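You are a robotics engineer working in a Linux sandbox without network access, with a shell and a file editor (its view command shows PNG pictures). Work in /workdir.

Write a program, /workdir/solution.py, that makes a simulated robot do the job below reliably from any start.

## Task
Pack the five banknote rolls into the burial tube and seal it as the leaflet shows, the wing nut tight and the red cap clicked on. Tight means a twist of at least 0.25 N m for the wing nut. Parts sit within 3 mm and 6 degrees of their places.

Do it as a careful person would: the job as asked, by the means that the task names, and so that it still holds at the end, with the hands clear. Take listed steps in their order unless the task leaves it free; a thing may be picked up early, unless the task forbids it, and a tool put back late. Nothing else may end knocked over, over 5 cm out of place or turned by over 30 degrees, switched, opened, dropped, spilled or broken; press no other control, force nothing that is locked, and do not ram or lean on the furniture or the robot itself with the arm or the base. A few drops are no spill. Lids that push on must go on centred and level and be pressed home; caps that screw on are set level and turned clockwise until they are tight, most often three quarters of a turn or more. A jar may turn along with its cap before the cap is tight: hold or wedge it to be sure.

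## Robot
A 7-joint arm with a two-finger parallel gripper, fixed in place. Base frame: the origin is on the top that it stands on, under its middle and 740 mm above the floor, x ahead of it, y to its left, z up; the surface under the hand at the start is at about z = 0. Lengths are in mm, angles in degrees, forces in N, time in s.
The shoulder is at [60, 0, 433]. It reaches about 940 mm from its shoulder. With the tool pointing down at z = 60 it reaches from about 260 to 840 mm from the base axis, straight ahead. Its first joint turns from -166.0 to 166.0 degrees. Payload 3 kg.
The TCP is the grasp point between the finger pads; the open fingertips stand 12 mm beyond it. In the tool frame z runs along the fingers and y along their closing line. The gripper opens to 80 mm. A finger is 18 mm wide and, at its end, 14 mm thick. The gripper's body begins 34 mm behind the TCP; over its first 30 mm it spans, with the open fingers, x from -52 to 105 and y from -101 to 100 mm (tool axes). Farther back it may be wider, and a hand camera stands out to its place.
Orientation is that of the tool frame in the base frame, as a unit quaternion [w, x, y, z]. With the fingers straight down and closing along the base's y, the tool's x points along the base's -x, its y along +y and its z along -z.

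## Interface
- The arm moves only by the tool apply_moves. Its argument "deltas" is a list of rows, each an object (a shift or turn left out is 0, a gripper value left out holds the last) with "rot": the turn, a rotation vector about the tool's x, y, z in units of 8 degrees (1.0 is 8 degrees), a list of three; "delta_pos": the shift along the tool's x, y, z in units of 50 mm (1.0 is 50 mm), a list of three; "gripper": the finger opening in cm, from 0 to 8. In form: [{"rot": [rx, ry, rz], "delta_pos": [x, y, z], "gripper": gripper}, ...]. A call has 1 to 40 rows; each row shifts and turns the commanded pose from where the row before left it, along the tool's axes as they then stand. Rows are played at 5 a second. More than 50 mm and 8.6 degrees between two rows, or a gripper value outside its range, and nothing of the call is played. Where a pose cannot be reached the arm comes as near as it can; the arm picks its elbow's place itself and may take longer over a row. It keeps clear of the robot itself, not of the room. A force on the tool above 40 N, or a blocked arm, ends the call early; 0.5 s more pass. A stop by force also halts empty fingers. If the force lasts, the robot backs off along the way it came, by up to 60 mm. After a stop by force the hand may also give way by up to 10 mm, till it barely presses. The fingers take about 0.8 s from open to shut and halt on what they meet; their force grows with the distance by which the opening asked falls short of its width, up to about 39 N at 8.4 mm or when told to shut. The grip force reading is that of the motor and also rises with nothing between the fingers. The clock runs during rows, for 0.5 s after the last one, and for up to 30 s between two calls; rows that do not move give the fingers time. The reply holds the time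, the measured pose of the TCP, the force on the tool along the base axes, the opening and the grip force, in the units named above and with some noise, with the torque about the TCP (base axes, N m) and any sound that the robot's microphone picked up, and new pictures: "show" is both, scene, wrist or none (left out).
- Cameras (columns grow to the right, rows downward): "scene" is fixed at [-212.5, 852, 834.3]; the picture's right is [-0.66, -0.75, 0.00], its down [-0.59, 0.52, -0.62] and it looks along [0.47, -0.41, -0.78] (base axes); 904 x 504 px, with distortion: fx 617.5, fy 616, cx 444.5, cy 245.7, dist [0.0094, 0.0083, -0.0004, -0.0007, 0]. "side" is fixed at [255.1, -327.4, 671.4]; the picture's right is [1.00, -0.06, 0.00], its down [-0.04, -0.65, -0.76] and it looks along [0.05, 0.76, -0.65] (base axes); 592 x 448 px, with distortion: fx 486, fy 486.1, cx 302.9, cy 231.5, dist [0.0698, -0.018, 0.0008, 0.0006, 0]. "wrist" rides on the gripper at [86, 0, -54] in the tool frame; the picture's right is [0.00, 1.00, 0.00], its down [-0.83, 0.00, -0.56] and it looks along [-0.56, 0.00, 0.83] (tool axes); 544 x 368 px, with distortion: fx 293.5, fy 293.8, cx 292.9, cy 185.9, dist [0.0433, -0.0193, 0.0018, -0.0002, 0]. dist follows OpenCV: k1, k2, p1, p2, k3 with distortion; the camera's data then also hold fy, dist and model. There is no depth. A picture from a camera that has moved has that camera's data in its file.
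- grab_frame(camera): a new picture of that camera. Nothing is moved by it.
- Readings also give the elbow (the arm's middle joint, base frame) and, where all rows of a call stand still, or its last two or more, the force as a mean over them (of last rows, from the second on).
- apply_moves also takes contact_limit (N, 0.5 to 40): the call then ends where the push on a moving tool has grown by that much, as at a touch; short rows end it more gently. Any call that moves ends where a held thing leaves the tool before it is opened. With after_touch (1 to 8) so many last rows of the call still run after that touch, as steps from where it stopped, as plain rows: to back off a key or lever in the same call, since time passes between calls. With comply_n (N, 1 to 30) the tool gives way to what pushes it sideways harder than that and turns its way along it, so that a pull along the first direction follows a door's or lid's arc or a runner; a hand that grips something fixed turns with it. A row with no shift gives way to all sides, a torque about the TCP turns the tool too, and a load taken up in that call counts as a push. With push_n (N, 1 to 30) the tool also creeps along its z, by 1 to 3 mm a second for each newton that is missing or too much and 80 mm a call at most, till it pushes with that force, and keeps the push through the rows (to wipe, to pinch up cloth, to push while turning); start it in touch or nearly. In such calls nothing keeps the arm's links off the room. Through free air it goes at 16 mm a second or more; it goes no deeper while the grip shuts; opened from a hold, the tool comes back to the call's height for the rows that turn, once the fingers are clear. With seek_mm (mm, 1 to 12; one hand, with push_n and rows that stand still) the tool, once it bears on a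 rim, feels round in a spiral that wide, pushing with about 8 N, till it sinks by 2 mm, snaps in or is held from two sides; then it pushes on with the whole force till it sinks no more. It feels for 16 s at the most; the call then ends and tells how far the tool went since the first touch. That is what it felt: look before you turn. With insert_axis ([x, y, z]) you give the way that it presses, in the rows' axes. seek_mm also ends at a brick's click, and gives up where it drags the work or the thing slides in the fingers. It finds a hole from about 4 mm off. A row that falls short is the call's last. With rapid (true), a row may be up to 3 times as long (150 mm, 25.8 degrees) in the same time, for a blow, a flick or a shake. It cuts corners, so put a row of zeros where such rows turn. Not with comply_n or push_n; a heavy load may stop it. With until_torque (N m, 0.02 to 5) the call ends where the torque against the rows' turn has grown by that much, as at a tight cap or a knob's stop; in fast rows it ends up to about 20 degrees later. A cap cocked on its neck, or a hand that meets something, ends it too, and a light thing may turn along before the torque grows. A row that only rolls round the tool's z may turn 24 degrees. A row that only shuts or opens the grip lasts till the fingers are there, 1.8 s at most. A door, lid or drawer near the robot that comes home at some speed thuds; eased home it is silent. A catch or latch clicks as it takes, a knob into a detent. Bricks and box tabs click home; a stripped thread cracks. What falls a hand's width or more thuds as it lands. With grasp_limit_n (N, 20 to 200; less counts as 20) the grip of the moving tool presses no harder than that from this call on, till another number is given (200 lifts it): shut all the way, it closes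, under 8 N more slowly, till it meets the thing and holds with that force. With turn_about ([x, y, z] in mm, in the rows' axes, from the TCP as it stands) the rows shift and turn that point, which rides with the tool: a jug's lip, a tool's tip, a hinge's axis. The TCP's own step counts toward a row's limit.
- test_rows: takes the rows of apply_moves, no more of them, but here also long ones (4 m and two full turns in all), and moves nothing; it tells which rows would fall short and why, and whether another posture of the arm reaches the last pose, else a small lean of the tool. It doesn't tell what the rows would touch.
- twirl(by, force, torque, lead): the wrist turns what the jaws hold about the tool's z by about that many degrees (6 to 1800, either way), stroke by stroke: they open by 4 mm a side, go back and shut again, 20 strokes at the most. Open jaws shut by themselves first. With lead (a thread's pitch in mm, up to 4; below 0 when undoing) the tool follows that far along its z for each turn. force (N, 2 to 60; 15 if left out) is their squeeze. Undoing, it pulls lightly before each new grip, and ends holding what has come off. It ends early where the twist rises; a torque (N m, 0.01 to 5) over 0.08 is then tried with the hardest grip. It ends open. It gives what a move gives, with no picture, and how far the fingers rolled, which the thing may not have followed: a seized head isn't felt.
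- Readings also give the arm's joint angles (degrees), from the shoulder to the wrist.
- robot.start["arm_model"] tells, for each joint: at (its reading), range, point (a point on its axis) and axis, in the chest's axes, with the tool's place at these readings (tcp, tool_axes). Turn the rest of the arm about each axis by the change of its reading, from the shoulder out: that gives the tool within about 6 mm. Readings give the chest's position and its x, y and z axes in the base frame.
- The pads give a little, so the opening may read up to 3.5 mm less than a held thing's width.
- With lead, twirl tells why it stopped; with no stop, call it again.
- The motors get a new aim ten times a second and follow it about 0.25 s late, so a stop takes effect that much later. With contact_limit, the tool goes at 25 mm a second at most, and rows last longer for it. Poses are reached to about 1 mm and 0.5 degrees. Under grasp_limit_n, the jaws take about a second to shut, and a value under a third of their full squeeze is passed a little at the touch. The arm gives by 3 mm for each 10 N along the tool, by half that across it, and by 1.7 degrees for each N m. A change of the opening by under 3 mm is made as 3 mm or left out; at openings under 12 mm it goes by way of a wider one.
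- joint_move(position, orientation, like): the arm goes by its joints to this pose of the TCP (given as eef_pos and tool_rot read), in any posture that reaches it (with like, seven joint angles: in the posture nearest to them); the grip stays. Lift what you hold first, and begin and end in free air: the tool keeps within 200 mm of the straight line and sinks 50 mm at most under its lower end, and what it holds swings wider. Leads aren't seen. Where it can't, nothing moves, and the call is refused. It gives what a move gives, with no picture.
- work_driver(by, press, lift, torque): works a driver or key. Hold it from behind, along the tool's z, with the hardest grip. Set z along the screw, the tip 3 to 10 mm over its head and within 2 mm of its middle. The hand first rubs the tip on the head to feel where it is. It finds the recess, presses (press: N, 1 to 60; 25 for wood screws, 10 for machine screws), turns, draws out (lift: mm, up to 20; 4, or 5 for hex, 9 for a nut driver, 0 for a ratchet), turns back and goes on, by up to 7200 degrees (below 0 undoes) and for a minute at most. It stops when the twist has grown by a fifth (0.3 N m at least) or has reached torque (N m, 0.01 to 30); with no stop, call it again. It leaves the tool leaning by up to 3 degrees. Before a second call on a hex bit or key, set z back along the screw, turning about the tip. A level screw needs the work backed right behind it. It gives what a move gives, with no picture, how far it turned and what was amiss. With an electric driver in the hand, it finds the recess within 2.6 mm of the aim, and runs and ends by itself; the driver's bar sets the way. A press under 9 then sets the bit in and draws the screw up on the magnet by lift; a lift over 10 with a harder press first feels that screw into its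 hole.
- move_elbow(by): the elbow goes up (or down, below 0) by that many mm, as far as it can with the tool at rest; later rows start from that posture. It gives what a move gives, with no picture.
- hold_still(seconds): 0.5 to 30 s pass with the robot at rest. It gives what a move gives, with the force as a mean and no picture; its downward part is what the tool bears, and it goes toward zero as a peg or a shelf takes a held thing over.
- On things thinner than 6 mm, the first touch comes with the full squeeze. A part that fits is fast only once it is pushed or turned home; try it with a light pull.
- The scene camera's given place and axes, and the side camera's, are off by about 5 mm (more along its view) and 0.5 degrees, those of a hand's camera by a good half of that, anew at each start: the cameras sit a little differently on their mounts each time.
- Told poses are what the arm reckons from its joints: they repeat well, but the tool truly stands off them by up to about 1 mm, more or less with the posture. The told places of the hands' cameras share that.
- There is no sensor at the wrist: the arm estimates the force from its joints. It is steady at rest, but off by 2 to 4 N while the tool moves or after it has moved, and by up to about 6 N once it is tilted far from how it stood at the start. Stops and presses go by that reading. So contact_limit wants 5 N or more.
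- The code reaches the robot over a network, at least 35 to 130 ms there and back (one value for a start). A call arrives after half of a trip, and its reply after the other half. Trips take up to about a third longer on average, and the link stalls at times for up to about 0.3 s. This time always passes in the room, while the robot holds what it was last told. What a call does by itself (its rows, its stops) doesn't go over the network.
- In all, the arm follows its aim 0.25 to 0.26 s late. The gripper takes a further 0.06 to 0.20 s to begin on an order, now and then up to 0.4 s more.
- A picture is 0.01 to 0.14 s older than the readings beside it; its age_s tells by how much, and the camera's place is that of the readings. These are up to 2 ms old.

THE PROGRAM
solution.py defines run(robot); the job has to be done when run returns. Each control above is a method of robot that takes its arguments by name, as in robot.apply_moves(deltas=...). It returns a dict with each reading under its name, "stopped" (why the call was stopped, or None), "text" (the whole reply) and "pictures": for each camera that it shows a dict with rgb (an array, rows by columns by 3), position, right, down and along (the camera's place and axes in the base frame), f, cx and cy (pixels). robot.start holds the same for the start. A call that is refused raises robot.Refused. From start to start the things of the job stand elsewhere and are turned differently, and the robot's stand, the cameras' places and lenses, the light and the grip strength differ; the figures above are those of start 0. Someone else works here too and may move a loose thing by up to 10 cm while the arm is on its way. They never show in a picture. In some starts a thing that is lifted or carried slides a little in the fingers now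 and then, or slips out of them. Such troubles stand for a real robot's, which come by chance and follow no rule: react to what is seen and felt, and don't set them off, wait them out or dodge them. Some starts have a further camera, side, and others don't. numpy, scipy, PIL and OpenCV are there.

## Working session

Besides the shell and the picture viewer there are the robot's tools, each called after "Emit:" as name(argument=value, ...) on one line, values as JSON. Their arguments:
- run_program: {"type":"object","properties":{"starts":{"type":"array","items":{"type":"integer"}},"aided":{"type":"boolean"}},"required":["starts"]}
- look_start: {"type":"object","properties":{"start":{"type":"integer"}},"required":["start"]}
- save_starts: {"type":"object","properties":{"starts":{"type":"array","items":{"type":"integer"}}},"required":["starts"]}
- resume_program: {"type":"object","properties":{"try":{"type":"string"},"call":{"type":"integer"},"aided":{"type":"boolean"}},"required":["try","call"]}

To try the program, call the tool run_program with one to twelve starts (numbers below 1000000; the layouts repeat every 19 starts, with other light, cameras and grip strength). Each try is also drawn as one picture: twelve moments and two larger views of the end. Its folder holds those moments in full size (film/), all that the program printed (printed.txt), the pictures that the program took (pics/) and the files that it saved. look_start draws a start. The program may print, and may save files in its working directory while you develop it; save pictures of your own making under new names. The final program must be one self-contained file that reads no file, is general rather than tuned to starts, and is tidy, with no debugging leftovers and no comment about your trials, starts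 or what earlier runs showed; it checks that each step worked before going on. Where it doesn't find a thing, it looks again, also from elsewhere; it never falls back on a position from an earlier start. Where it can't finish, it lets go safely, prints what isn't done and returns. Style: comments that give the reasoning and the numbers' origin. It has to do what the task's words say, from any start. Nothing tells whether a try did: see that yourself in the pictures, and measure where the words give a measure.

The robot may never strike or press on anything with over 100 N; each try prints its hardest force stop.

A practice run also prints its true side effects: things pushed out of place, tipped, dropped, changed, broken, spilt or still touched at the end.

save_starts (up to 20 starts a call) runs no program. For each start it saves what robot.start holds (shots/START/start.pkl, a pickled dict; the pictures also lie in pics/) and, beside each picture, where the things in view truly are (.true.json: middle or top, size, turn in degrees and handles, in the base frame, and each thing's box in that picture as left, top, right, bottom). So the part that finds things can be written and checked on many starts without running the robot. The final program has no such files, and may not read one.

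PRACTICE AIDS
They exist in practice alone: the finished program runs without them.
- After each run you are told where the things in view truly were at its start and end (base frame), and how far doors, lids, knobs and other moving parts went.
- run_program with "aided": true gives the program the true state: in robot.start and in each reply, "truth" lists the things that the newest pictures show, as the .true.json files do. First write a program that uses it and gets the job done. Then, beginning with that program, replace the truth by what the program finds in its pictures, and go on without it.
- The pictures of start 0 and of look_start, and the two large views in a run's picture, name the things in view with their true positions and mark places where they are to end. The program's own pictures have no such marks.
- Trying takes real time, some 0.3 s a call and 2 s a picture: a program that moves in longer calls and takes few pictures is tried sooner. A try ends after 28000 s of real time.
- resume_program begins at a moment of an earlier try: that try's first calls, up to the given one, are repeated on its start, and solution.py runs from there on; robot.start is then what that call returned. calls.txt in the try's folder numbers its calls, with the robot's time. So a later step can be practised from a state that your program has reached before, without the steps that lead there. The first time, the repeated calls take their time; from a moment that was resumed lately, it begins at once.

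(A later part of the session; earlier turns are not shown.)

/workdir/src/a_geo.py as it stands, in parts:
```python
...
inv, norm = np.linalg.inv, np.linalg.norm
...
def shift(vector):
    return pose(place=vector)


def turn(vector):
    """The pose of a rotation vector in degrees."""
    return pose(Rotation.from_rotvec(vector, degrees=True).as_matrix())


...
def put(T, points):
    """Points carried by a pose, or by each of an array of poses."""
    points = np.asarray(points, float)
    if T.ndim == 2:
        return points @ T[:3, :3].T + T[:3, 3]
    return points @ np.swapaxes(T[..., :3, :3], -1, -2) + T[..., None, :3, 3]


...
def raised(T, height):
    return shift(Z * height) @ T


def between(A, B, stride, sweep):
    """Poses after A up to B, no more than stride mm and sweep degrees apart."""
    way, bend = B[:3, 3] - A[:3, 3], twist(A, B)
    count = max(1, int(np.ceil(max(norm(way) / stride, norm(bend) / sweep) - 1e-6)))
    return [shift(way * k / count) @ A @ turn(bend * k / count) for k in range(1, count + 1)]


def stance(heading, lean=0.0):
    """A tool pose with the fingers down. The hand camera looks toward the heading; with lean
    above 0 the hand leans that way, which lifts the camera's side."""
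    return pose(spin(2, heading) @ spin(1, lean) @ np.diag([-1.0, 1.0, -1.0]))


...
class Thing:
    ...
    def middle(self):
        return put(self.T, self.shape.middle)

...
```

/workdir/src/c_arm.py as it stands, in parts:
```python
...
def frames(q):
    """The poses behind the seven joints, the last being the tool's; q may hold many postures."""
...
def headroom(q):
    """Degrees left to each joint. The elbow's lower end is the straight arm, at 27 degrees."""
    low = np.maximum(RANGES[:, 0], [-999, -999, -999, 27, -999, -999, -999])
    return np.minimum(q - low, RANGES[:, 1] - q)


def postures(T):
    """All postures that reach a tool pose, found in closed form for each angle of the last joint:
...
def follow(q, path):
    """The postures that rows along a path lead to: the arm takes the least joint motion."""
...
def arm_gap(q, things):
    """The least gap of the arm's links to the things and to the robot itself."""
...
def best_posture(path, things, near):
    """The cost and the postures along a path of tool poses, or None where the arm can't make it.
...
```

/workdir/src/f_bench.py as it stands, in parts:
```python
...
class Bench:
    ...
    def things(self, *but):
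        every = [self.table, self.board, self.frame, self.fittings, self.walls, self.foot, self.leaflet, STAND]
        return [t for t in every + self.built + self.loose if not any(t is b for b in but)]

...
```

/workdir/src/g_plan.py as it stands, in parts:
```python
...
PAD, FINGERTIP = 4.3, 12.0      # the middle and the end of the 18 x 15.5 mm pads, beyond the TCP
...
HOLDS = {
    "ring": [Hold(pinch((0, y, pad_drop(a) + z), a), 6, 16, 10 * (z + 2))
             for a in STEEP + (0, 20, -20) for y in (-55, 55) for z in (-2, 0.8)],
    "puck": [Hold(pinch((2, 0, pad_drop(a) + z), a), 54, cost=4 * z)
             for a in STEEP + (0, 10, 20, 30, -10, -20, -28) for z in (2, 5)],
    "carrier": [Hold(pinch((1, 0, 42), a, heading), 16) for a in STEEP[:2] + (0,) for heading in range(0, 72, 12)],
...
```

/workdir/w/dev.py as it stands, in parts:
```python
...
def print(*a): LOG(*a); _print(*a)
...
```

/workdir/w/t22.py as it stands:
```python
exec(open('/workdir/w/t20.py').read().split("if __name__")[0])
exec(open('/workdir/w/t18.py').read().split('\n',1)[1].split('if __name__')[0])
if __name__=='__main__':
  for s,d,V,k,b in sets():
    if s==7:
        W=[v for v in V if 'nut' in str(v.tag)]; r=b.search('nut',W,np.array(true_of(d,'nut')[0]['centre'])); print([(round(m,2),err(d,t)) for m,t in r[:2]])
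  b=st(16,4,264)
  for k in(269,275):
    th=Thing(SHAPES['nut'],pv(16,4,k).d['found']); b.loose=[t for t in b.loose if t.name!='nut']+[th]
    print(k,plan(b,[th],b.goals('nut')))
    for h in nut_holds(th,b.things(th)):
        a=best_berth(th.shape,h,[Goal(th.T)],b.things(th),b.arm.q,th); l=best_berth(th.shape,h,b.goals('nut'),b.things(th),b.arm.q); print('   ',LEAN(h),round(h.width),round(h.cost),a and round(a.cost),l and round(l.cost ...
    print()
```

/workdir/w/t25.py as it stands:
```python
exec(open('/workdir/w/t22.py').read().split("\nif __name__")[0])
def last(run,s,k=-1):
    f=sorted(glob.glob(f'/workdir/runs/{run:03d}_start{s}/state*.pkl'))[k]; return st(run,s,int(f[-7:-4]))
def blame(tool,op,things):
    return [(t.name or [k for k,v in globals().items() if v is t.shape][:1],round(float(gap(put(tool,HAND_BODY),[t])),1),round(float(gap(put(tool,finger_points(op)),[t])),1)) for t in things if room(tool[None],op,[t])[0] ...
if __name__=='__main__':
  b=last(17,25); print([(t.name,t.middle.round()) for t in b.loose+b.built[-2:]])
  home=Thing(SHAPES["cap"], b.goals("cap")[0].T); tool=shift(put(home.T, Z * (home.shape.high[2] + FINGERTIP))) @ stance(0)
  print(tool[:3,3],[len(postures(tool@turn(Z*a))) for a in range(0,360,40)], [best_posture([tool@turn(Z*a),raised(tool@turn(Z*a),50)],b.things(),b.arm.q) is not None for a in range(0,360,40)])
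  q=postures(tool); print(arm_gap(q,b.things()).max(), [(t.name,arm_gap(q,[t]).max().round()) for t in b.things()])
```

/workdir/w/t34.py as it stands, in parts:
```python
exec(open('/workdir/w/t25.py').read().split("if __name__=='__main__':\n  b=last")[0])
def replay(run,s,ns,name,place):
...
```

Emit:
run_program(starts=[58,60,64,65,66,67,68,69,71,72,74,75], aided=true)

```text
start 58: the program ran to its end; ended at 1173 s after 527 calls; force stops 0; side effects: none; picture: runs/019_start58/film.png
truly, at the start (base frame, mm): seal ring middle [352.0, -197.0, 17.0], turned -135.0 degrees; drying puck middle [168.0, -153.0, 15.0], turned 51.0 degrees; roll carrier middle [255.0, -85.0, 32.0], turned -135.0 degrees; orange banknote roll middle [493.0, -231.0, 12.0], turned -140.0 degrees; orange banknote roll middle [437.0, -91.0, 41.0], turned -135.0 degrees; orange banknote roll middle [568.0, -177.0, 12.0], turned -133.0 degrees; orange banknote roll middle [255.0, 81.0, 12.0], turned -131.0 degrees; orange banknote roll middle [420.0, -16.0, 41.0], turned 52.0 degrees; drain pipe middle [96.0, -444.0, 63.0], turned -43.0 degrees; tube lid middle [11.0, -329.0, 24.0], turned -135.0 degrees; sealing washer middle [69.0, -563.0, 13.0], turned 126.0 degrees; wing nut middle [-23.0, -498.0, 19.0], turned 91.0 degrees; rod cap middle [-58.0, -566.0, 8.0], turned 1.0 degrees; burial tube leaflet middle [377.0, -447.0, 133.0], turned -135.0 degrees; tube foot middle [211.0, -281.0, 101.0], turned -135.0 degrees; green parts board middle [189.0, -260.0, 8.0], turned -135.0 degrees
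truly, at the end (base frame, mm): seal ring middle [211.0, -282.0, 21.0], turned 142.0 degrees; drying puck middle [210.0, -282.0, 39.0], turned -7.0 degrees; roll carrier middle [210.0, -282.0, 70.0], turned -133.0 degrees; orange banknote roll middle [196.0, -313.0, 83.0], turned 153.0 degrees; orange banknote roll middle [203.0, -248.0, 83.0], turned -79.0 degrees; orange banknote roll middle [241.0, -265.0, 83.0], turned 141.0 degrees; orange banknote roll middle [175.0, -278.0, 83.0], turned -82.0 degrees; drain pipe middle [210.0, -282.0, 79.0], turned -20.0 degrees; tube lid middle [210.0, -282.0, 140.0], turned -97.0 degrees; sealing washer middle [210.0, -282.0, 160.0], turned 157.0 degrees; wing nut middle [210.0, -282.0, 176.0], turned 163.0 degrees; rod cap middle [210.0, -282.0, 197.0], turned 37.0 degrees; tube foot middle [210.0, -282.0, 101.0], turned -135.0 degrees; green parts board middle [189.0, -260.0, 8.0], turned -135.0 degrees; burial tube leaflet middle [377.0, -447.0, 133.0], turned -135.0 degrees
   #175 SOUND ['heard: thud']
Trouble with the roll: the arm was stopped on its way (the held thing left the tool; the commanded pose is now the measured one).
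Trouble with the roll: the roll is not where it was.
Trouble with the roll: the roll does not go down to its place.
Trouble with the nut: the hand did not arrive (stopped in row 7: the held thing left the tool; the commanded pose is now the measured one).
   #479 SOUND ['heard: thud']
Trouble with the cap: the arm was stopped on its way (the held thing left the tool; the commanded pose is now the measured one).
   #524 SOUND ['heard: snap']
The tube is packed and sealed.

start 60: the program ran to its end; ended at 905 s after 436 calls; force stops 0; side effects: none; picture: runs/019_start60/film.png
truly, at the start (base frame, mm): seal ring middle [388.0, 210.0, 17.0], turned -90.0 degrees; drying puck middle [236.0, 10.0, 15.0], turned -41.0 degrees; roll carrier middle [240.0, 220.0, 32.0], turned -90.0 degrees; orange banknote roll middle [509.0, 302.0, 12.0], turned 90.0 degrees; orange banknote roll middle [357.0, 386.0, 41.0], turned -147.0 degrees; orange banknote roll middle [294.0, 370.0, 41.0], turned -90.0 degrees; orange banknote roll middle [180.0, 371.0, 41.0], turned 57.0 degrees; orange banknote roll middle [240.0, 393.0, 41.0], turned 44.0 degrees; drain pipe middle [388.0, -110.0, 63.0], turned -90.0 degrees; tube lid middle [240.0, -125.0, 24.0], turned -90.0 degrees; sealing washer middle [290.0, -297.0, 13.0], turned -118.0 degrees; wing nut middle [197.0, -329.0, 8.0], turned 13.0 degrees; rod cap middle [434.0, -292.0, 16.0], turned 170.0 degrees; burial tube leaflet middle [583.0, 50.0, 133.0], turned -90.0 degrees; tube foot middle [348.0, 50.0, 101.0], turned -90.0 degrees; green parts board middle [318.0, 50.0, 8.0], turned -90.0 degrees
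truly, at the end (base frame, mm): seal ring middle [348.0, 51.0, 21.0], turned -119.0 degrees; drying puck middle [349.0, 50.0, 39.0], turned 155.0 degrees; roll carrier middle [349.0, 50.0, 70.0], turned -90.0 degrees; orange banknote roll middle [384.0, 51.0, 83.0], turned -89.0 degrees; orange banknote roll middle [320.0, 30.0, 83.0], turned 103.0 degrees; orange banknote roll middle [321.0, 71.0, 83.0], turned -50.0 degrees; orange banknote roll middle [359.0, 16.0, 83.0], turned -33.0 degrees; orange banknote roll middle [359.0, 84.0, 83.0], turned 4.0 degrees; drain pipe middle [348.0, 51.0, 79.0], turned -59.0 degrees; tube lid middle [348.0, 51.0, 140.0], turned -61.0 degrees; sealing washer middle [348.0, 50.0, 160.0], turned -82.0 degrees; wing nut middle [348.0, 50.0, 176.0], turned 178.0 degrees; rod cap middle [348.0, 50.0, 197.0], turned 27.0 degrees; tube foot middle [348.0, 50.0, 101.0], turned -91.0 degrees; green parts board middle [318.0, 50.0, 8.0], turned -90.0 degrees; burial tube leaflet middle [583.0, 50.0, 133.0], turned -90.0 degrees
   #265 SOUND ['heard: thud']
Trouble with the washer: the hand did not arrive (stopped in row 7: the held thing left the tool; the commanded pose is now the measured one).
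   #433 SOUND ['heard: snap']
The tube is packed and sealed.

start 64: the program ran to its end; ended at 938 s after 438 calls; force stops 0; side effects: none; picture: runs/019_start64/film.png
truly, at the start (base frame, mm): seal ring middle [388.0, 560.0, 17.0], turned -90.0 degrees; drying puck middle [233.0, 464.0, 15.0], turned -40.0 degrees; roll carrier middle [240.0, 570.0, 32.0], turned -90.0 degrees; orange banknote roll middle [425.0, 729.0, 41.0], turned 170.0 degrees; orange banknote roll middle [455.0, 661.0, 41.0], turned -3.0 degrees; orange banknote roll middle [295.0, 737.0, 41.0], turned 123.0 degrees; orange banknote roll middle [132.0, 699.0, 12.0], turned -91.0 degrees; orange banknote roll middle [215.0, 801.0, 12.0], turned 0.0 degrees; drain pipe middle [388.0, 240.0, 63.0], turned -90.0 degrees; tube lid middle [240.0, 225.0, 24.0], turned -90.0 degrees; sealing washer middle [386.0, 47.0, 11.0], turned 30.0 degrees; wing nut middle [450.0, 39.0, 14.0], turned -110.0 degrees; rod cap middle [293.0, 60.0, 16.0], turned -101.0 degrees; burial tube leaflet middle [583.0, 400.0, 133.0], turned -90.0 degrees; tube foot middle [348.0, 400.0, 101.0], turned -90.0 degrees
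truly, at the end (base frame, mm): seal ring middle [348.0, 400.0, 21.0], turned -130.0 degrees; drying puck middle [347.0, 401.0, 39.0], turned -60.0 degrees; roll carrier middle [348.0, 400.0, 70.0], turned -93.0 degrees; orange banknote roll middle [320.0, 422.0, 83.0], turned 17.0 degrees; orange banknote roll middle [319.0, 381.0, 83.0], turned -176.0 degrees; orange banknote roll middle [357.0, 367.0, 83.0], turned -149.0 degrees; orange banknote roll middle [382.0, 399.0, 83.0], turned 14.0 degrees; orange banknote roll middle [361.0, 432.0, 83.0], turned 146.0 degrees; drain pipe middle [348.0, 400.0, 79.0], turned -41.0 degrees; tube lid middle [348.0, 400.0, 140.0], turned -131.0 degrees; sealing washer middle [348.0, 400.0, 160.0], turned -175.0 degrees; wing nut middle [348.0, 400.0, 176.0], turned 116.0 degrees; rod cap middle [348.0, 400.0, 197.0], turned -65.0 degrees; tube foot middle [348.0, 400.0, 101.0], turned -90.0 degrees; green parts board middle [318.0, 400.0, 8.0], turned -90.0 degrees; burial tube leaflet middle [583.0, 400.0, 133.0], turned -90.0 degrees
Trouble with the pipe: the pipe is not where it was.
Trouble with the washer: there is no room to take the washer.
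Trouble with the nut: the nut does not go down to its place.
   #435 SOUND ['heard: snap']
The tube is packed and sealed.

start 65: the program ran to its end; ended at 909 s after 402 calls; force stops 0; side effects: none; picture: runs/019_start65/film.png
truly, at the start (base frame, mm): seal ring middle [388.0, 460.0, 17.0], turned -90.0 degrees; drying puck middle [218.0, 370.0, 15.0], turned -90.0 degrees; roll carrier middle [240.0, 470.0, 32.0], turned -90.0 degrees; orange banknote roll middle [124.0, 622.0, 12.0], turned 91.0 degrees; orange banknote roll middle [508.0, 555.0, 12.0], turned -92.0 degrees; orange banknote roll middle [370.0, 649.0, 41.0], turned 121.0 degrees; orange banknote roll middle [300.0, 643.0, 41.0], turned -22.0 degrees; orange banknote roll middle [478.0, 660.0, 33.0], turned 29.0 degrees; drain pipe middle [388.0, 140.0, 63.0], turned -90.0 degrees; tube lid middle [240.0, 125.0, 24.0], turned -90.0 degrees; sealing washer middle [370.0, 5.0, 13.0], turned 135.0 degrees; wing nut middle [442.0, 52.0, 19.0], turned 3.0 degrees; rod cap middle [349.0, -49.0, 16.0], turned -1.0 degrees; tube foot middle [348.0, 300.0, 101.0], turned -90.0 degrees; green parts board middle [318.0, 300.0, 8.0], turned -90.0 degrees; burial tube leaflet middle [583.0, 300.0, 133.0], turned -90.0 degrees
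truly, at the end (base frame, mm): seal ring middle [348.0, 300.0, 21.0], turned -141.0 degrees; drying puck middle [348.0, 300.0, 39.0], turned -110.0 degrees; roll carrier middle [347.0, 300.0, 70.0], turned -88.0 degrees; orange banknote roll middle [382.0, 302.0, 83.0], turned 121.0 degrees; orange banknote roll middle [356.0, 334.0, 83.0], turned 125.0 degrees; orange banknote roll middle [359.0, 268.0, 83.0], turned -146.0 degrees; orange banknote roll middle [320.0, 279.0, 83.0], turned 70.0 degrees; orange banknote roll middle [318.0, 320.0, 83.0], turned -118.0 degrees; drain pipe middle [348.0, 300.0, 79.0], turned -102.0 degrees; tube lid middle [348.0, 300.0, 140.0], turned -81.0 degrees; sealing washer middle [347.0, 300.0, 160.0], turned 180.0 degrees; wing nut middle [348.0, 300.0, 176.0], turned -31.0 degrees; rod cap middle [348.0, 300.0, 197.0], turned 29.0 degrees; tube foot middle [348.0, 300.0, 101.0], turned -90.0 degrees; green parts board middle [318.0, 300.0, 8.0], turned -90.0 degrees; burial tube leaflet middle [583.0, 300.0, 133.0], turned -90.0 degrees
   #399 SOUND ['heard: snap']
The tube is packed and sealed.

start 66: the program ran to its end; ended at 789 s after 379 calls; force stops 0; side effects: none; picture: runs/019_start66/film.png
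truly, at the start (base frame, mm): seal ring middle [388.0, 160.0, 17.0], turned -90.0 degrees; drying puck middle [218.0, 70.0, 15.0], turned -90.0 degrees; roll carrier middle [240.0, 170.0, 32.0], turned -90.0 degrees; orange banknote roll middle [367.0, 341.0, 41.0], turned 82.0 degrees; orange banknote roll middle [191.0, 340.0, 41.0], turned 172.0 degrees; orange banknote roll middle [448.0, 342.0, 41.0], turned -77.0 degrees; orange banknote roll middle [312.0, 400.0, 12.0], turned 177.0 degrees; orange banknote roll middle [208.0, 295.0, 41.0], turned -90.0 degrees; drain pipe middle [395.0, -186.0, 63.0], turned 11.0 degrees; tube lid middle [240.0, -175.0, 24.0], turned -90.0 degrees; sealing washer middle [313.0, -338.0, 13.0], turned -41.0 degrees; wing nut middle [366.0, -327.0, 19.0], turned 89.0 degrees; rod cap middle [466.0, -304.0, 16.0], turned 128.0 degrees; burial tube leaflet middle [583.0, 0.0, 133.0], turned -90.0 degrees; tube foot middle [348.0, 0.0, 101.0], turned -90.0 degrees; green parts board middle [318.0, 0.0, 8.0], turned -90.0 degrees
truly, at the end (base frame, mm): seal ring middle [348.0, 0.0, 21.0], turned -131.0 degrees; drying puck middle [347.0, 0.0, 39.0], turned -100.0 degrees; roll carrier middle [348.0, 0.0, 70.0], turned -91.0 degrees; orange banknote roll middle [359.0, -34.0, 83.0], turned 12.0 degrees; orange banknote roll middle [320.0, -21.0, 83.0], turned 11.0 degrees; orange banknote roll middle [360.0, 33.0, 83.0], turned -97.0 degrees; orange banknote roll middle [384.0, 0.0, 83.0], turned -46.0 degrees; orange banknote roll middle [320.0, 20.0, 83.0], turned 9.0 degrees; drain pipe middle [348.0, 0.0, 79.0], turned 48.0 degrees; tube lid middle [349.0, 0.0, 140.0], turned -60.0 degrees; sealing washer middle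 [348.0, 0.0, 160.0], turned 0.0 degrees; wing nut middle [348.0, 0.0, 176.0], turned 28.0 degrees; rod cap middle [348.0, 0.0, 197.0], turned -51.0 degrees; tube foot middle [348.0, 0.0, 101.0], turned -91.0 degrees; green parts board middle [318.0, 0.0, 8.0], turned -90.0 degrees; burial tube leaflet middle [583.0, 0.0, 133.0], turned -90.0 degrees
   #376 SOUND ['heard: snap']
The tube is packed and sealed.

start 67: the program ran to its end; ended at 808 s after 403 calls; force stops 0; side effects: none; picture: runs/019_start67/film.png
truly, at the start (base frame, mm): seal ring middle [458.0, -91.0, 17.0], turned -135.0 degrees; drying puck middle [247.0, -79.0, 15.0], turned -154.0 degrees; roll carrier middle [361.0, 21.0, 32.0], turned -135.0 degrees; orange banknote roll middle [681.0, 22.0, 12.0], turned 134.0 degrees; orange banknote roll middle [532.0, 49.0, 41.0], turned -78.0 degrees; orange banknote roll middle [598.0, 29.0, 41.0], turned 97.0 degrees; orange banknote roll middle [593.0, 106.0, 12.0], turned -44.0 degrees; orange banknote roll middle [470.0, 152.0, 41.0], turned 124.0 degrees; drain pipe middle [232.0, -317.0, 63.0], turned -135.0 degrees; tube lid middle [117.0, -223.0, 24.0], turned -135.0 degrees; sealing washer middle [134.0, -458.0, 13.0], turned -147.0 degrees; wing nut middle [-24.0, -297.0, 19.0], turned 8.0 degrees; rod cap middle [60.0, -373.0, 16.0], turned 163.0 degrees; burial tube leaflet middle [483.0, -341.0, 133.0], turned -135.0 degrees; tube foot middle [317.0, -175.0, 101.0], turned -135.0 degrees; green parts board middle [296.0, -154.0, 8.0], turned -135.0 degrees
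truly, at the end (base frame, mm): seal ring middle [317.0, -175.0, 21.0], turned 162.0 degrees; drying puck middle [317.0, -176.0, 39.0], turned 161.0 degrees; roll carrier middle [316.0, -176.0, 70.0], turned -137.0 degrees; orange banknote roll middle [341.0, -201.0, 83.0], turned -136.0 degrees; orange banknote roll middle [312.0, -141.0, 83.0], turned -37.0 degrees; orange banknote roll middle [300.0, -207.0, 83.0], turned 20.0 degrees; orange banknote roll middle [348.0, -161.0, 83.0], turned 69.0 degrees; drain pipe middle [317.0, -176.0, 79.0], turned -100.0 degrees; tube lid middle [317.0, -176.0, 140.0], turned -103.0 degrees; sealing washer middle [316.0, -175.0, 160.0], turned -97.0 degrees; wing nut middle [317.0, -175.0, 176.0], turned 10.0 degrees; rod cap middle [317.0, -175.0, 197.0], turned -86.0 degrees; tube foot middle [317.0, -175.0, 101.0], turned -136.0 degrees; green parts board middle [296.0, -154.0, 8.0], turned -135.0 degrees; burial tube leaflet middle [483.0, -341.0, 133.0], turned -135.0 degrees
Trouble with the ring: the hand did not arrive (stopped in row 7: the held thing left the tool; the commanded pose is now the measured one).
   #400 SOUND ['heard: snap']
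The tube is packed and sealed.

start 68: the program ran to its end; ended at 862 s after 424 calls; force stops 1, the hardest at 40 N; side effects: none; picture: runs/019_start68/film.png
truly, at the start (base frame, mm): seal ring middle [388.0, 160.0, 17.0], turned -90.0 degrees; drying puck middle [218.0, 70.0, 15.0], turned -90.0 degrees; roll carrier middle [240.0, 170.0, 32.0], turned -90.0 degrees; orange banknote roll middle [405.0, 346.0, 41.0], turned -45.0 degrees; orange banknote roll middle [277.0, 340.0, 41.0], turned -144.0 degrees; orange banknote roll middle [323.0, 327.0, 41.0], turned -176.0 degrees; orange banknote roll middle [512.0, 259.0, 12.0], turned 90.0 degrees; orange banknote roll middle [244.0, 395.0, 12.0], turned 178.0 degrees; drain pipe middle [388.0, -160.0, 63.0], turned -90.0 degrees; tube lid middle [240.0, -175.0, 24.0], turned -90.0 degrees; sealing washer middle [207.0, -297.0, 13.0], turned -179.0 degrees; wing nut middle [370.0, -327.0, 19.0], turned 2.0 degrees; rod cap middle [186.0, -336.0, 16.0], turned 24.0 degrees; burial tube leaflet middle [583.0, 0.0, 133.0], turned -90.0 degrees; tube foot middle [348.0, 0.0, 101.0], turned -90.0 degrees; green parts board middle [318.0, 0.0, 8.0], turned -90.0 degrees
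truly, at the end (base frame, mm): seal ring middle [349.0, 0.0, 21.0], turned -162.0 degrees; drying puck middle [348.0, -1.0, 39.0], turned -108.0 degrees; roll carrier middle [348.0, 0.0, 70.0], turned -90.0 degrees; orange banknote roll middle [320.0, 20.0, 83.0], turned 8.0 degrees; orange banknote roll middle [359.0, 32.0, 83.0], turned -173.0 degrees; orange banknote roll middle [319.0, -21.0, 83.0], turned 55.0 degrees; orange banknote roll middle [382.0, 0.0, 83.0], turned -157.0 degrees; orange banknote roll middle [358.0, -33.0, 83.0], turned 62.0 degrees; drain pipe middle [348.0, 0.0, 79.0], turned -72.0 degrees; tube lid middle [348.0, 0.0, 140.0], turned -48.0 degrees; sealing washer middle [348.0, 0.0, 160.0], turned -138.0 degrees; wing nut middle [348.0, 0.0, 176.0], turned 30.0 degrees; rod cap middle [348.0, 0.0, 197.0], turned -62.0 degrees; tube foot middle [348.0, 0.0, 101.0], turned -91.0 degrees; green parts board middle [318.0, 0.0, 8.0], turned -90.0 degrees; burial tube leaflet middle [583.0, 0.0, 133.0], turned -90.0 degrees
   #146 SOUND ['heard: thud']
Trouble with the roll: the arm was stopped on its way (the held thing left the tool; the commanded pose is now the measured one).
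Trouble with the lid: the hand did not arrive (stopped in row 6: the held thing left the tool; the commanded pose is now the measured one).
   #421 SOUND ['heard: snap']
The tube is packed and sealed.

start 69: the program ran to its end; ended at 922 s after 431 calls; force stops 0; side effects: none; picture: runs/019_start69/film.png
truly, at the start (base frame, mm): seal ring middle [388.0, 160.0, 17.0], turned -90.0 degrees; drying puck middle [218.0, 70.0, 15.0], turned -90.0 degrees; roll carrier middle [240.0, 170.0, 32.0], turned -90.0 degrees; orange banknote roll middle [208.0, 296.0, 41.0], turned 88.0 degrees; orange banknote roll middle [286.0, 394.0, 12.0], turned 0.0 degrees; orange banknote roll middle [342.0, 318.0, 41.0], turned -40.0 degrees; orange banknote roll middle [196.0, 344.0, 41.0], turned 3.0 degrees; orange banknote roll middle [440.0, 342.0, 41.0], turned -27.0 degrees; drain pipe middle [388.0, -160.0, 63.0], turned -90.0 degrees; tube lid middle [240.0, -175.0, 24.0], turned -90.0 degrees; sealing washer middle [413.0, -295.0, 13.0], turned -90.0 degrees; wing nut middle [393.0, -349.0, 19.0], turned -113.0 degrees; rod cap middle [480.0, -265.0, 7.0], turned 0.0 degrees; burial tube leaflet middle [582.0, 17.0, 133.0], turned -89.0 degrees; tube foot middle [348.0, 0.0, 101.0], turned -90.0 degrees; green parts board middle [318.0, 0.0, 8.0], turned -90.0 degrees
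truly, at the end (base frame, mm): seal ring middle [348.0, 0.0, 21.0], turned -132.0 degrees; drying puck middle [347.0, -1.0, 39.0], turned -86.0 degrees; roll carrier middle [348.0, 0.0, 70.0], turned -90.0 degrees; orange banknote roll middle [320.0, -22.0, 83.0], turned -62.0 degrees; orange banknote roll middle [383.0, 0.0, 83.0], turned 134.0 degrees; orange banknote roll middle [319.0, 20.0, 83.0], turned 34.0 degrees; drain pipe middle [347.0, -1.0, 79.0], turned -71.0 degrees; tube lid middle [347.0, -1.0, 140.0], turned -60.0 degrees; sealing washer middle [347.0, -1.0, 160.0], turned -44.0 degrees; wing nut middle [347.0, 0.0, 176.0], turned -146.0 degrees; rod cap middle [347.0, 0.0, 197.0], turned -42.0 degrees; tube foot middle [347.0, 0.0, 101.0], turned -90.0 degrees; green parts board middle [318.0, 0.0, 8.0], turned -90.0 degrees; burial tube leaflet middle [582.0, 17.0, 133.0], turned -89.0 degrees
Trouble with the puck: the puck is not where it was.
Trouble with the carrier: the hand did not arrive (stopped in row 7: the held thing left the tool; the commanded pose is now the measured one).
   #428 SOUND ['heard: snap']
The tube is packed and sealed.

start 71: the program ran to its end; ended at 527 s after 275 calls; force stops 0; side effects: none; picture: runs/019_start71/film.png
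truly, at the start (base frame, mm): seal ring middle [388.0, 210.0, 17.0], turned -90.0 degrees; drying puck middle [218.0, 120.0, 15.0], turned -90.0 degrees; roll carrier middle [240.0, 220.0, 32.0], turned -90.0 degrees; orange banknote roll middle [115.0, 348.0, 12.0], turned 90.0 degrees; orange banknote roll middle [467.0, 295.0, 41.0], turned 12.0 degrees; orange banknote roll middle [346.0, 351.0, 41.0], turned 34.0 degrees; orange banknote roll middle [399.0, 382.0, 41.0], turned 80.0 degrees; orange banknote roll middle [285.0, 434.0, 12.0], turned -7.0 degrees; drain pipe middle [397.0, -97.0, 63.0], turned -17.0 degrees; tube lid middle [240.0, -125.0, 24.0], turned -90.0 degrees; sealing washer middle [267.0, -299.0, 13.0], turned -157.0 degrees; wing nut middle [402.0, -248.0, 19.0], turned 84.0 degrees; rod cap middle [454.0, -268.0, 15.0], turned -97.0 degrees; burial tube leaflet middle [583.0, 50.0, 133.0], turned -90.0 degrees; tube foot middle [348.0, 50.0, 101.0], turned -90.0 degrees; green parts board middle [318.0, 50.0, 8.0], turned -90.0 degrees
truly, at the end (base frame, mm): seal ring middle [349.0, 50.0, 21.0], turned -121.0 degrees; drying puck middle [348.0, 50.0, 39.0], turned -94.0 degrees; roll carrier middle [347.0, 50.0, 70.0], turned -90.0 degrees; orange banknote roll middle [358.0, 17.0, 83.0], turned -93.0 degrees; orange banknote roll middle [318.0, 71.0, 83.0], turned 79.0 degrees; orange banknote roll middle [319.0, 30.0, 83.0], turned -28.0 degrees; orange banknote roll middle [358.0, 84.0, 83.0], turned 150.0 degrees; drain pipe middle [347.0, 49.0, 79.0], turned -8.0 degrees; tube lid middle [347.0, 49.0, 140.0], turned -49.0 degrees; sealing washer middle [348.0, 50.0, 161.0], turned -108.0 degrees; wing nut middle [348.0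, 50.0, 183.0], turned 105.0 degrees; rod cap middle [454.0, -268.0, 16.0], turned -97.0 degrees; tube foot middle [348.0, 50.0, 101.0], turned -90.0 degrees; burial tube leaflet middle [583.0, 50.0, 133.0], turned -90.0 degrees; green parts board middle [318.0, 50.0, 8.0], turned -90.0 degrees
Trouble with the nut: the hand cannot get over the rod.
Trouble with the nut: the hand cannot get over the rod.
Trouble with the nut: the hand cannot get over the rod.
Trouble with the nut: the hand cannot get over the rod.
Trouble with the nut: the hand cannot get over the rod.
Trouble with the nut: the hand cannot get over the rod.
Trouble with the nut: the hand cannot get over the rod.
Stopped: seven attempts with the nut failed. Not done: tighten the nut, put the cap on, click the cap home.

start 72: the program ran to its end; ended at 844 s after 388 calls; force stops 0; side effects: none; picture: runs/019_start72/film.png
truly, at the start (base frame, mm): seal ring middle [388.0, 460.0, 17.0], turned -90.0 degrees; drying puck middle [218.0, 370.0, 15.0], turned -90.0 degrees; roll carrier middle [240.0, 470.0, 32.0], turned -90.0 degrees; orange banknote roll middle [524.0, 559.0, 12.0], turned -85.0 degrees; orange banknote roll middle [339.0, 618.0, 41.0], turned 91.0 degrees; orange banknote roll middle [437.0, 640.0, 41.0], turned -133.0 degrees; orange banknote roll middle [209.0, 641.0, 41.0], turned -139.0 degrees; orange banknote roll middle [278.0, 644.0, 41.0], turned 106.0 degrees; drain pipe middle [395.0, 114.0, 63.0], turned 93.0 degrees; tube lid middle [240.0, 125.0, 24.0], turned -90.0 degrees; sealing washer middle [447.0, -2.0, 13.0], turned -109.0 degrees; wing nut middle [283.0, -26.0, 19.0], turned 21.0 degrees; rod cap middle [405.0, -34.0, 16.0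], turned -50.0 degrees; burial tube leaflet middle [582.0, 290.0, 133.0], turned -90.0 degrees; tube foot middle [348.0, 300.0, 101.0], turned -90.0 degrees
truly, at the end (base frame, mm): seal ring middle [348.0, 300.0, 21.0], turned -92.0 degrees; drying puck middle [348.0, 301.0, 39.0], turned -52.0 degrees; roll carrier middle [348.0, 300.0, 70.0], turned -92.0 degrees; orange banknote roll middle [360.0, 333.0, 83.0], turned -123.0 degrees; orange banknote roll middle [319.0, 280.0, 83.0], turned -171.0 degrees; orange banknote roll middle [383.0, 299.0, 83.0], turned 85.0 degrees; orange banknote roll middle [358.0, 266.0, 83.0], turned -60.0 degrees; orange banknote roll middle [320.0, 321.0, 83.0], turned -45.0 degrees; drain pipe middle [348.0, 300.0, 79.0], turned 124.0 degrees; tube lid middle [348.0, 300.0, 140.0], turned -81.0 degrees; sealing washer middle [348.0, 300.0, 160.0], turned -67.0 degrees; wing nut middle [348.0, 300.0, 176.0], turned 46.0 degrees; rod cap middle [348.0, 300.0, 197.0], turned 7.0 degrees; tube foot middle [348.0, 300.0, 101.0], turned -90.0 degrees; green parts board middle [318.0, 300.0, 8.0], turned -90.0 degrees; burial tube leaflet middle [582.0, 290.0, 133.0], turned -90.0 degrees
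   #385 SOUND ['heard: snap']
The tube is packed and sealed.

start 74: the program ran to its end; ended at 946 s after 442 calls; force stops 0; side effects: none; picture: runs/019_start74/film.png
truly, at the start (base frame, mm): seal ring middle [388.0, 210.0, 17.0], turned -90.0 degrees; drying puck middle [238.0, 55.0, 15.0], turned -80.0 degrees; roll carrier middle [240.0, 220.0, 32.0], turned -90.0 degrees; orange banknote roll middle [415.0, 458.0, 33.0], turned -127.0 degrees; orange banknote roll middle [512.0, 308.0, 12.0], turned -88.0 degrees; orange banknote roll middle [242.0, 387.0, 41.0], turned 23.0 degrees; orange banknote roll middle [263.0, 345.0, 41.0], turned -90.0 degrees; orange banknote roll middle [135.0, 436.0, 12.0], turned 43.0 degrees; drain pipe middle [394.0, -140.0, 63.0], turned -69.0 degrees; tube lid middle [240.0, -125.0, 24.0], turned -90.0 degrees; sealing washer middle [426.0, -304.0, 11.0], turned 13.0 degrees; wing nut middle [191.0, -290.0, 19.0], turned 140.0 degrees; rod cap middle [349.0, -289.0, 16.0], turned 123.0 degrees; burial tube leaflet middle [583.0, 50.0, 133.0], turned -90.0 degrees; tube foot middle [348.0, 50.0, 101.0], turned -90.0 degrees; green parts board middle [318.0, 50.0, 8.0], turned -90.0 degrees
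truly, at the end (base frame, mm): seal ring middle [349.0, 51.0, 21.0], turned -131.0 degrees; drying puck middle [348.0, 49.0, 39.0], turned -48.0 degrees; roll carrier middle [347.0, 50.0, 70.0], turned -91.0 degrees; orange banknote roll middle [358.0, 16.0, 83.0], turned 151.0 degrees; orange banknote roll middle [382.0, 49.0, 83.0], turned 156.0 degrees; orange banknote roll middle [319.0, 29.0, 83.0], turned -127.0 degrees; orange banknote roll middle [319.0, 70.0, 83.0], turned -60.0 degrees; orange banknote roll middle [359.0, 83.0, 83.0], turned 62.0 degrees; drain pipe middle [348.0, 50.0, 79.0], turned -50.0 degrees; tube lid middle [348.0, 50.0, 140.0], turned -71.0 degrees; sealing washer middle [348.0, 50.0, 160.0], turned 58.0 degrees; wing nut middle [348.0, 50.0, 176.0], turned -137.0 degrees; rod cap middle [348.0, 50.0, 197.0], turned -44.0 degrees; tube foot middle [348.0, 50.0, 101.0], turned -91.0 degrees; green parts board middle [318.0, 50.0, 8.0], turned -90.0 degrees; burial tube leaflet middle [583.0, 50.0, 133.0], turned -90.0 degrees
Trouble with the roll: there is no room for the hand with the roll.
Trouble with the washer: the washer is not between the fingers.
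   #438 SOUND ['heard: snap']
The tube is packed and sealed.

start 75: the program ran to its end; ended at 941 s after 451 calls; force stops 0; side effects: none; picture: runs/019_start75/film.png
truly, at the start (base frame, mm): seal ring middle [388.0, 160.0, 17.0], turned -90.0 degrees; drying puck middle [234.0, -36.0, 15.0], turned 87.0 degrees; roll carrier middle [240.0, 170.0, 32.0], turned -90.0 degrees; orange banknote roll middle [341.0, 314.0, 41.0], turned 0.0 degrees; orange banknote roll middle [215.0, 402.0, 12.0], turned -167.0 degrees; orange banknote roll middle [397.0, 340.0, 41.0], turned 169.0 degrees; orange banknote roll middle [263.0, 295.0, 41.0], turned -90.0 degrees; orange banknote roll middle [308.0, 397.0, 12.0], turned -176.0 degrees; drain pipe middle [388.0, -160.0, 63.0], turned -90.0 degrees; tube lid middle [240.0, -175.0, 24.0], turned -90.0 degrees; sealing washer middle [420.0, -338.0, 13.0], turned -51.0 degrees; wing nut middle [362.0, -331.0, 19.0], turned 76.0 degrees; rod cap middle [198.0, -334.0, 15.0], turned 66.0 degrees; burial tube leaflet middle [580.0, -46.0, 133.0], turned -90.0 degrees; tube foot middle [348.0, 0.0, 101.0], turned -90.0 degrees; green parts board middle [318.0, 0.0, 8.0], turned -90.0 degrees
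truly, at the end (base frame, mm): seal ring middle [347.0, 0.0, 21.0], turned -111.0 degrees; drying puck middle [347.0, 1.0, 39.0], turned 121.0 degrees; roll carrier middle [347.0, 0.0, 70.0], turned -87.0 degrees; orange banknote roll middle [320.0, -22.0, 83.0], turned 163.0 degrees; orange banknote roll middle [359.0, -32.0, 83.0], turned 112.0 degrees; orange banknote roll middle [318.0, 19.0, 83.0], turned -85.0 degrees; orange banknote roll middle [355.0, 34.0, 83.0], turned 73.0 degrees; drain pipe middle [348.0, 0.0, 79.0], turned -71.0 degrees; tube lid middle [348.0, 0.0, 140.0], turned -56.0 degrees; sealing washer middle [348.0, 0.0, 160.0], turned 9.0 degrees; wing nut middle [348.0, 0.0, 176.0], turned 31.0 degrees; rod cap middle [348.0, 0.0, 197.0], turned -21.0 degrees; tube foot middle [348.0, 0.0, 101.0], turned -91.0 degrees; green parts board middle [318.0, 0.0, 8.0], turned -90.0 degrees; burial tube leaflet middle [580.0, -46.0, 133.0], turned -90.0 degrees
Trouble with the carrier: the hand did not arrive (stopped in row 7: the held thing left the tool; the commanded pose is now the measured one).
Trouble with the roll: the hand did not arrive (stopped in row 6: the held thing left the tool; the commanded pose is now the measured one).
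Trouble with the roll: the roll is not where it was.
   #286 SOUND ['heard: thud']
Trouble with the washer: the arm was stopped on its way (the held thing left the tool; the commanded pose is now the measured one).
   #448 SOUND ['heard: snap']
The tube is packed and sealed.
```

```bash
cd /workdir && export OMP_NUM_THREADS=1 OPENBLAS_NUM_THREADS=1 && tail -32 runs/019_start71/log.txt | head -26 | cut -c1-200; echo; grep -B6 -A4 "passed its limit" runs/019_start68/log.txt | cut -c1-220; echo; grep -h "FAIL\|CRASH\|!" /tmp/pm0 /tmp/pm1 | sed 's/\(!NOWAY [a-z]* \)\+/!NOWAY /g' | cut -c1-200; wc -l /tmp/pm0 /tmp/pm1
```

```text
#227 436s gripped p[ 267.2 -300.    24. ] w28.7 g21.0 F[-1.8  1.3 -1.3] off[-0.2 -0.  -0. ] 
#230 441s in hand washer d[ 0.   0.2 -0.3] r[-0.4 -0.4  0. ] E[ 0.2 -0.  -0.8] t0/0 merit=0.49
#230 441s stack None d[-0.2  0.1 -0.3] r[ 0.  -0.1 -0. ] 
#232 443s in hand washer d[ 0.2 -0.3 -0.1] r[ 0.3  0.2 -0. ] E[-0.4 -0.  -0.7] t1/1 merit=0.47
#232 443s stack None d[-0.1  0.2 -0. ] r[-0.  -0.1 -0. ] 
#234 448s lowered p[348.3  49.8 172.6] w28.7 g21.3 F[-0.6 -0.3  1. ] off[ 0.4 -0.3  0.8] lift=0.75
#237 451s stack None d[-0.4 -0.  -0.5] r[ 0.1 -0.1  0.1] 
#237 451s placed washer d[-0.6 -0.2 -0.1] r[ 0.  -0.3  0.1] E[-0.7 -0.3 -1.1] t0/0 merit=0.56 sights=0.6 free=0.56 dz=0.62 tilt=0.58
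== washer at call 237
#239 456s examined nut d[0.9 0.2 0. ] r[-0.  -0.  -0.1] E[-0.5  0.1 -0.3] t0/0 merit=0.51
#242 467s examined nut d[ 0.7  0.  -0. ] r[-0.   0.  -0.2] E[-0.7 -0.  -0.3] t0/0 merit=0.52
#242 467s plan nut p[ 416.7 -221.3  147.3] w80.0 g0.1 F[-0.4  1.4  1.6] take=15.8 leave=10.84 lean=30 w=49.0
#245 486s relocated nut d[-0.1  0.4  0. ] r[-0.   0.  -0.2] E[-0.8  0.4 -0.3] t0/0 merit=0.47 sights=1.0
#247 488s relocated nut d[ 0.2 -0.2  0. ] r[0.  0.  0.1] E[-0.6  0.2 -0.3] t0/0 merit=0.47 sights=1.0
#250 492s gripped p[ 403.5 -248.    27.9] w48.7 g20.4 F[-2.6 -0.2  1.7] off[-0.  -0.   0.2] 
#253 497s in hand nut d[-1.3 -0.3  0.8] r[-2.6  2.4  0.3] E[-1.2 -0.4  1.4] t4/4 merit=0.39
#253 497s stack None d[-0.5  0.2 -0.4] r[ 0.  -0.1  0. ] 
#255 500s in hand nut d[ 0.4 -0.2  0.4] r[ 0.  -0.9 -0.2] E[-1.7 -0.5  1.7] t1/1 merit=0.4
#255 500s stack None d[-0.2  0.2 -0.4] r[ 0.  -0.1  0. ] 
   #257 STOP apply_moves: stopped in row 10: the force on the tool changed by as much as was asked; the commanded pose now lies on the row's line, as far along as the tool got
#257 504s lowered p[349.1  50.2 193.5] w48.7 g20.9 F[-1.6 -1.1  1.4] off[-0.3 -0.5  3.3] lift=0.0
#260 507s stack None d[ 0.4  0.1 -0.4] r[ 0.   0.1 -0. ] 
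#260 507s placed nut d[0.4 0.2 0.4] r[0.1 0.1 0. ] E[-0.7  0.   0.1] t0/0 merit=0.38 sights=0.89 free=0.4 dz=3.06 tilt=0.42
== nut at call 260
Trouble with the nut: the hand cannot get over the rod.
Trouble with the nut: the hand cannot get over the rod.

#260 512s in hand lid d[-1.   0.   0.1] r[ 0.   0.6 -0. ] E[ 0.1  0.1 -0.1] t0/0 merit=0.41
#260 512s stack None d[-0.6  0.2 -0.9] r[-0.   0.   0.2] 
#262 514s in hand lid d[ 0.2 -0.6  0.4] r[-0.2 -0.1 -0. ] E[ 0.2 -0.1  0.1] t0/1 merit=0.41
#262 514s stack None d[0. 0. 0.] r[0. 0. 0.] 
   #264 STOP apply_moves: stopped in row 22: the force on the tool changed by as much as was asked; the commanded pose now lies on the row's line, as far along as the tool got
#264 520s lowered p[351.4  -0.6 157.5] w43.4 g23.6 F[0.  0.7 2.2] off[-0.5  0.3  0.9] lift=0.0
   #265 STOP apply_moves: stopped in row 7: the force on the tool passed its limit at 40 N (the readings are from after the stop); the commanded pose is now the measured one
#265 522s pressed p[352.4  -1.  157.1] w43.4 g22.9 F[-1.3 -0.8  2.2] text=stopped in row 7: the force on the tool passed its limit at 40 N (the readings are from after the stop); the commanded pose is now the measured on
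#268 526s stack None d[-0.1  0.6  0.2] r[-0.  -0.   0.1] 
#268 526s placed lid d[ 0.2 -0.5  0.4] r[ 0.  -0.3  0.2] E[-0.1 -1.2  0.1] t0/0 merit=0.48 sights=0.82 free=0.46 dz=-0.36 tilt=1.79
== lid at call 268
#270 530s examined washer d[-0.  -0.1  0. ] r[  0.   -0.  -10.6] E[-0.  -0.7 -0.5] t0/0 merit=0.7

2 puck [-130.   80.   15.] [188.  30.  15.] ; puck !NOWAY FAIL T4
4 nut [ 216. -295.    8.] [ 534. -295.    8.] ; nutL !NOWAY FAIL (20s); nut h67 T29
6 washer [-114. -357.    4.] [ 204. -307.    4.] ; washer !NOWAY FAIL T2
12 puck [-170.   14.    7.] [148.  14.   7.] ; puck !NOWAY FAIL T2
12 washer [ 155. -334.    4.] [ 473. -334.    4.] ; washer !NOWAY FAIL T1
16 puck [-155.  100.    7.] [163.  50.   7.] ; puck !NOWAY FAIL T4
18 puck [-153.  -46.    7.] [165. -46.   7.] ; puck !NOWAY FAIL T2
18 washer [ 160. -281.    4.] [ 478. -281.    4.] ; washer !NOWAY FAIL T1
3 puck [-167.  -86.    7.] [151. -36.   7.] ; puck !NOWAY FAIL (29s) T29
3 nut [-173. -356.    8.] [ 145. -306.    8.] ; nutL !NOWAY FAIL; nut h65 T2
9 puck [-176.   22.    7.] [142.  22.   7.] ; puck !NOWAY FAIL T3
11 puck [-137.  105.   15.] [181. 105.  15.] ; puck !NOWAY FAIL T2
13 carrier [-149.  207.   32.] [169.   7.  32.] ; carrier !NOWAY FAIL T2
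17 lid [-146. -119.   24.] [172. -69.  24.] ; lid !NOWAY FAIL T1
   80 /tmp/pm0
   72 /tmp/pm1
  152 total
```

```bash
cd /workdir && export OMP_NUM_THREADS=1 OPENBLAS_NUM_THREADS=1 && grep -B1 "not where it was" runs/01[6-9]_*/log.txt | grep relocated | cut -c1-170; cat > w/t37.py <<'E'
exec(open('/workdir/w/t25.py').read().split("if __name__=='__main__':\n  b=last")[0])
b=last(19,71); print([(t.name,t.middle.round()) for t in b.loose+b.built[-2:]],b.arm.q,b.leaflet.middle)
hold=HOLDS['nut'][0]; tip=put(b.built[-1].T @ hold.T, Z * FINGERTIP); print(tip)
for heading in range(0,360,20):
    start = shift(tip) @ stance(heading, 0) @ shift(-Z * FINGERTIP)
    path = [start @ turn(Z * angle) for angle in (240,120,0)] + [raised(start, 50)]
    q=postures(path[0])
    if not len(q): print(heading,'none'); continue
    steps = [T for A, B in zip(path, path[1:]) for T in between(A, B, 20, 10)]
    tr_=follow(q,steps); arr=norm(frames(tr_[:, -1])[:, 6, :3, 3] - path[-1][:3, 3], axis=1) < 1; hr=headroom(tr_).min((1,2)); ok=arr&(hr>3)
    print(heading,len(q),arr.sum(),ok.sum(),hr.max().round(), ok.any() and arm_gap(tr_[ok],b.things()).min(1).max().round(), best_posture(path,b.things(),b.arm.q) is not None, tr_[hr.argmax()][[0,-1]].round().tolist())
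E
python3 w/t37.py
```

```text
runs/016_start12/log.txt-#455 1064s relocated nut d[-2.  -2.   0.4] r[ 3.5  0.7 -9.6] merit=0.09 sights=1.0
runs/016_start12/log.txt-#591 1466s relocated nut d[1.3 1.1 0. ] r[-0.  -0.   0.2] merit=0.13 sights=1.0
runs/018_start39/log.txt-#18 56s relocated ring d[0.9 0.1 0. ] r[-0. -0.  0.] E[ 0.7 -5.8  0. ] t0/0 merit=0.15 sights=0.85
runs/018_start42/log.txt-#78 200s relocated carrier d[0. 0. 0.] r[-0.  0. -0.] E[-23.3 -52.8   0. ] t0/0 merit=0.0 sights=1.0
runs/018_start54/log.txt-#59 120s relocated puck d[0. 0. 0.] r[-0.  0.  0.] E[-13.8  75.8   0. ] t0/0 merit=0.0 sights=1.0
runs/019_start58/log.txt-#251 560s relocated roll d[2.7 0.7 0. ] r[ 0. -0. -0.] E[ 6.9  0.9 -0.3] t90/90 merit=0.13 sights=1.0
runs/019_start64/log.txt-#200 414s relocated pipe d[0. 0. 0.] r[ 0.  0. -0.] E[-7.  89.4  0. ] t0/0 merit=0.0 sights=0.75
runs/019_start69/log.txt-#38 88s relocated puck d[ 0. -0.  0.] r[-0.  0. -0.] E[-8.2 60.3  0. ] t0/0 merit=0.0 sights=1.0
runs/019_start75/log.txt-#169 343s relocated roll d[ 0.  -0.1  0. ] r[0. 0. 0.] E[  8.1 -64.6  -0.1] t90/90 merit=0.0 sights=1.0
[('cap', array([ 453., -268.,   15.])), ('washer', array([347.,  50., 160.])), ('nut', array([347.,  50., 183.]))] [ 26.3   2.2   0.3 134.6   0.   43.2  26.6] [581.01  50.06 132.67]
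[346.75  49.95 174.5 ]
0 130 130 0 -16.0 False False [[64.0, 26.0, -66.0, 150.0, -126.0, -30.0, 10.0], [10.0, 7.0, 0.0, 144.0, -180.0, -29.0, -170.0]]
20 148 148 0 -17.0 False False [[64.0, 26.0, -66.0, 150.0, -127.0, -30.0, -10.0], [9.0, 7.0, 1.0, 144.0, -180.0, -29.0, -190.0]]
40 149 149 0 -17.0 False False [[63.0, 26.0, -66.0, 150.0, -127.0, -30.0, -29.0], [8.0, 7.0, 2.0, 144.0, -180.0, -29.0, -210.0]]
60 124 124 0 -19.0 False False [[-13.0, 16.0, 29.0, 145.0, 160.0, -23.0, 32.0], [-64.0, 46.0, 91.0, 153.0, 114.0, -52.0, -160.0]]
80 124 124 0 -19.0 False False [[-14.0, 16.0, 29.0, 145.0, 160.0, -23.0, 13.0], [-65.0, 47.0, 91.0, 153.0, 114.0, -52.0, -180.0]]
100 149 149 4 6.0 7.0 False [[124.0, 79.0, -83.0, 167.0, 95.0, 78.0, 97.0], [126.0, 92.0, -92.0, 168.0, 88.0, 92.0, -142.0]]
120 148 148 0 3.0 False False [[121.0, 49.0, -86.0, 167.0, 83.0, 49.0, 78.0], [138.0, 38.0, -111.0, 171.0, 59.0, 42.0, -149.0]]
140 136 136 0 2.0 False False [[121.0, 46.0, -86.0, 167.0, 81.0, 46.0, 58.0], [142.0, 34.0, -116.0, 172.0, 54.0, 38.0, -166.0]]
160 125 125 4 6.0 7.0 False [[124.0, 79.0, -83.0, 167.0, 95.0, 78.0, 37.0], [126.0, 92.0, -92.0, 168.0, 88.0, 92.0, -202.0]]
180 134 134 12 5.0 -21.0 False [[-101.0, 23.0, 92.0, 169.0, -65.0, 26.0, 114.0], [-111.0, 54.0, 101.0, 169.0, -72.0, 57.0, -124.0]]
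200 148 148 28 6.0 -21.0 False [[-106.0, 91.0, 81.0, 168.0, -99.0, 89.0, 102.0], [-107.0, 81.0, 94.0, 168.0, -84.0, 82.0, -139.0]]
220 143 143 24 6.0 -21.0 False [[74.0, -87.0, -99.0, 167.0, -98.0, 85.0, 82.0], [73.0, -79.0, -85.0, 168.0, -83.0, 80.0, -159.0]]
240 114 114 26 6.0 -21.0 False [[-105.0, 82.0, 82.0, 167.0, -96.0, 81.0, 62.0], [-107.0, 76.0, 95.0, 168.0, -82.0, 78.0, -179.0]]
260 106 106 28 6.0 -21.0 False [[-106.0, 91.0, 81.0, 168.0, -99.0, 89.0, 42.0], [-107.0, 81.0, 94.0, 168.0, -84.0, 82.0, -199.0]]
280 133 133 0 -10.0 False False [[-106.0, 87.0, 81.0, 167.0, -98.0, 85.0, 22.0], [-107.0, 79.0, 95.0, 168.0, -83.0, 80.0, -219.0]]
300 146 146 0 -16.0 False False [[64.0, 26.0, -66.0, 150.0, -126.0, -30.0, 70.0], [10.0, 7.0, 0.0, 144.0, -180.0, -29.0, -110.0]]
320 122 122 0 -17.0 False False [[64.0, 26.0, -66.0, 150.0, -127.0, -30.0, 50.0], [9.0, 7.0, 1.0, 144.0, -180.0, -29.0, -130.0]]
340 105 105 0 -17.0 False False [[63.0, 26.0, -66.0, 150.0, -127.0, -30.0, 31.0], [8.0, 7.0, 2.0, 144.0, -180.0, -29.0, -150.0]]
```

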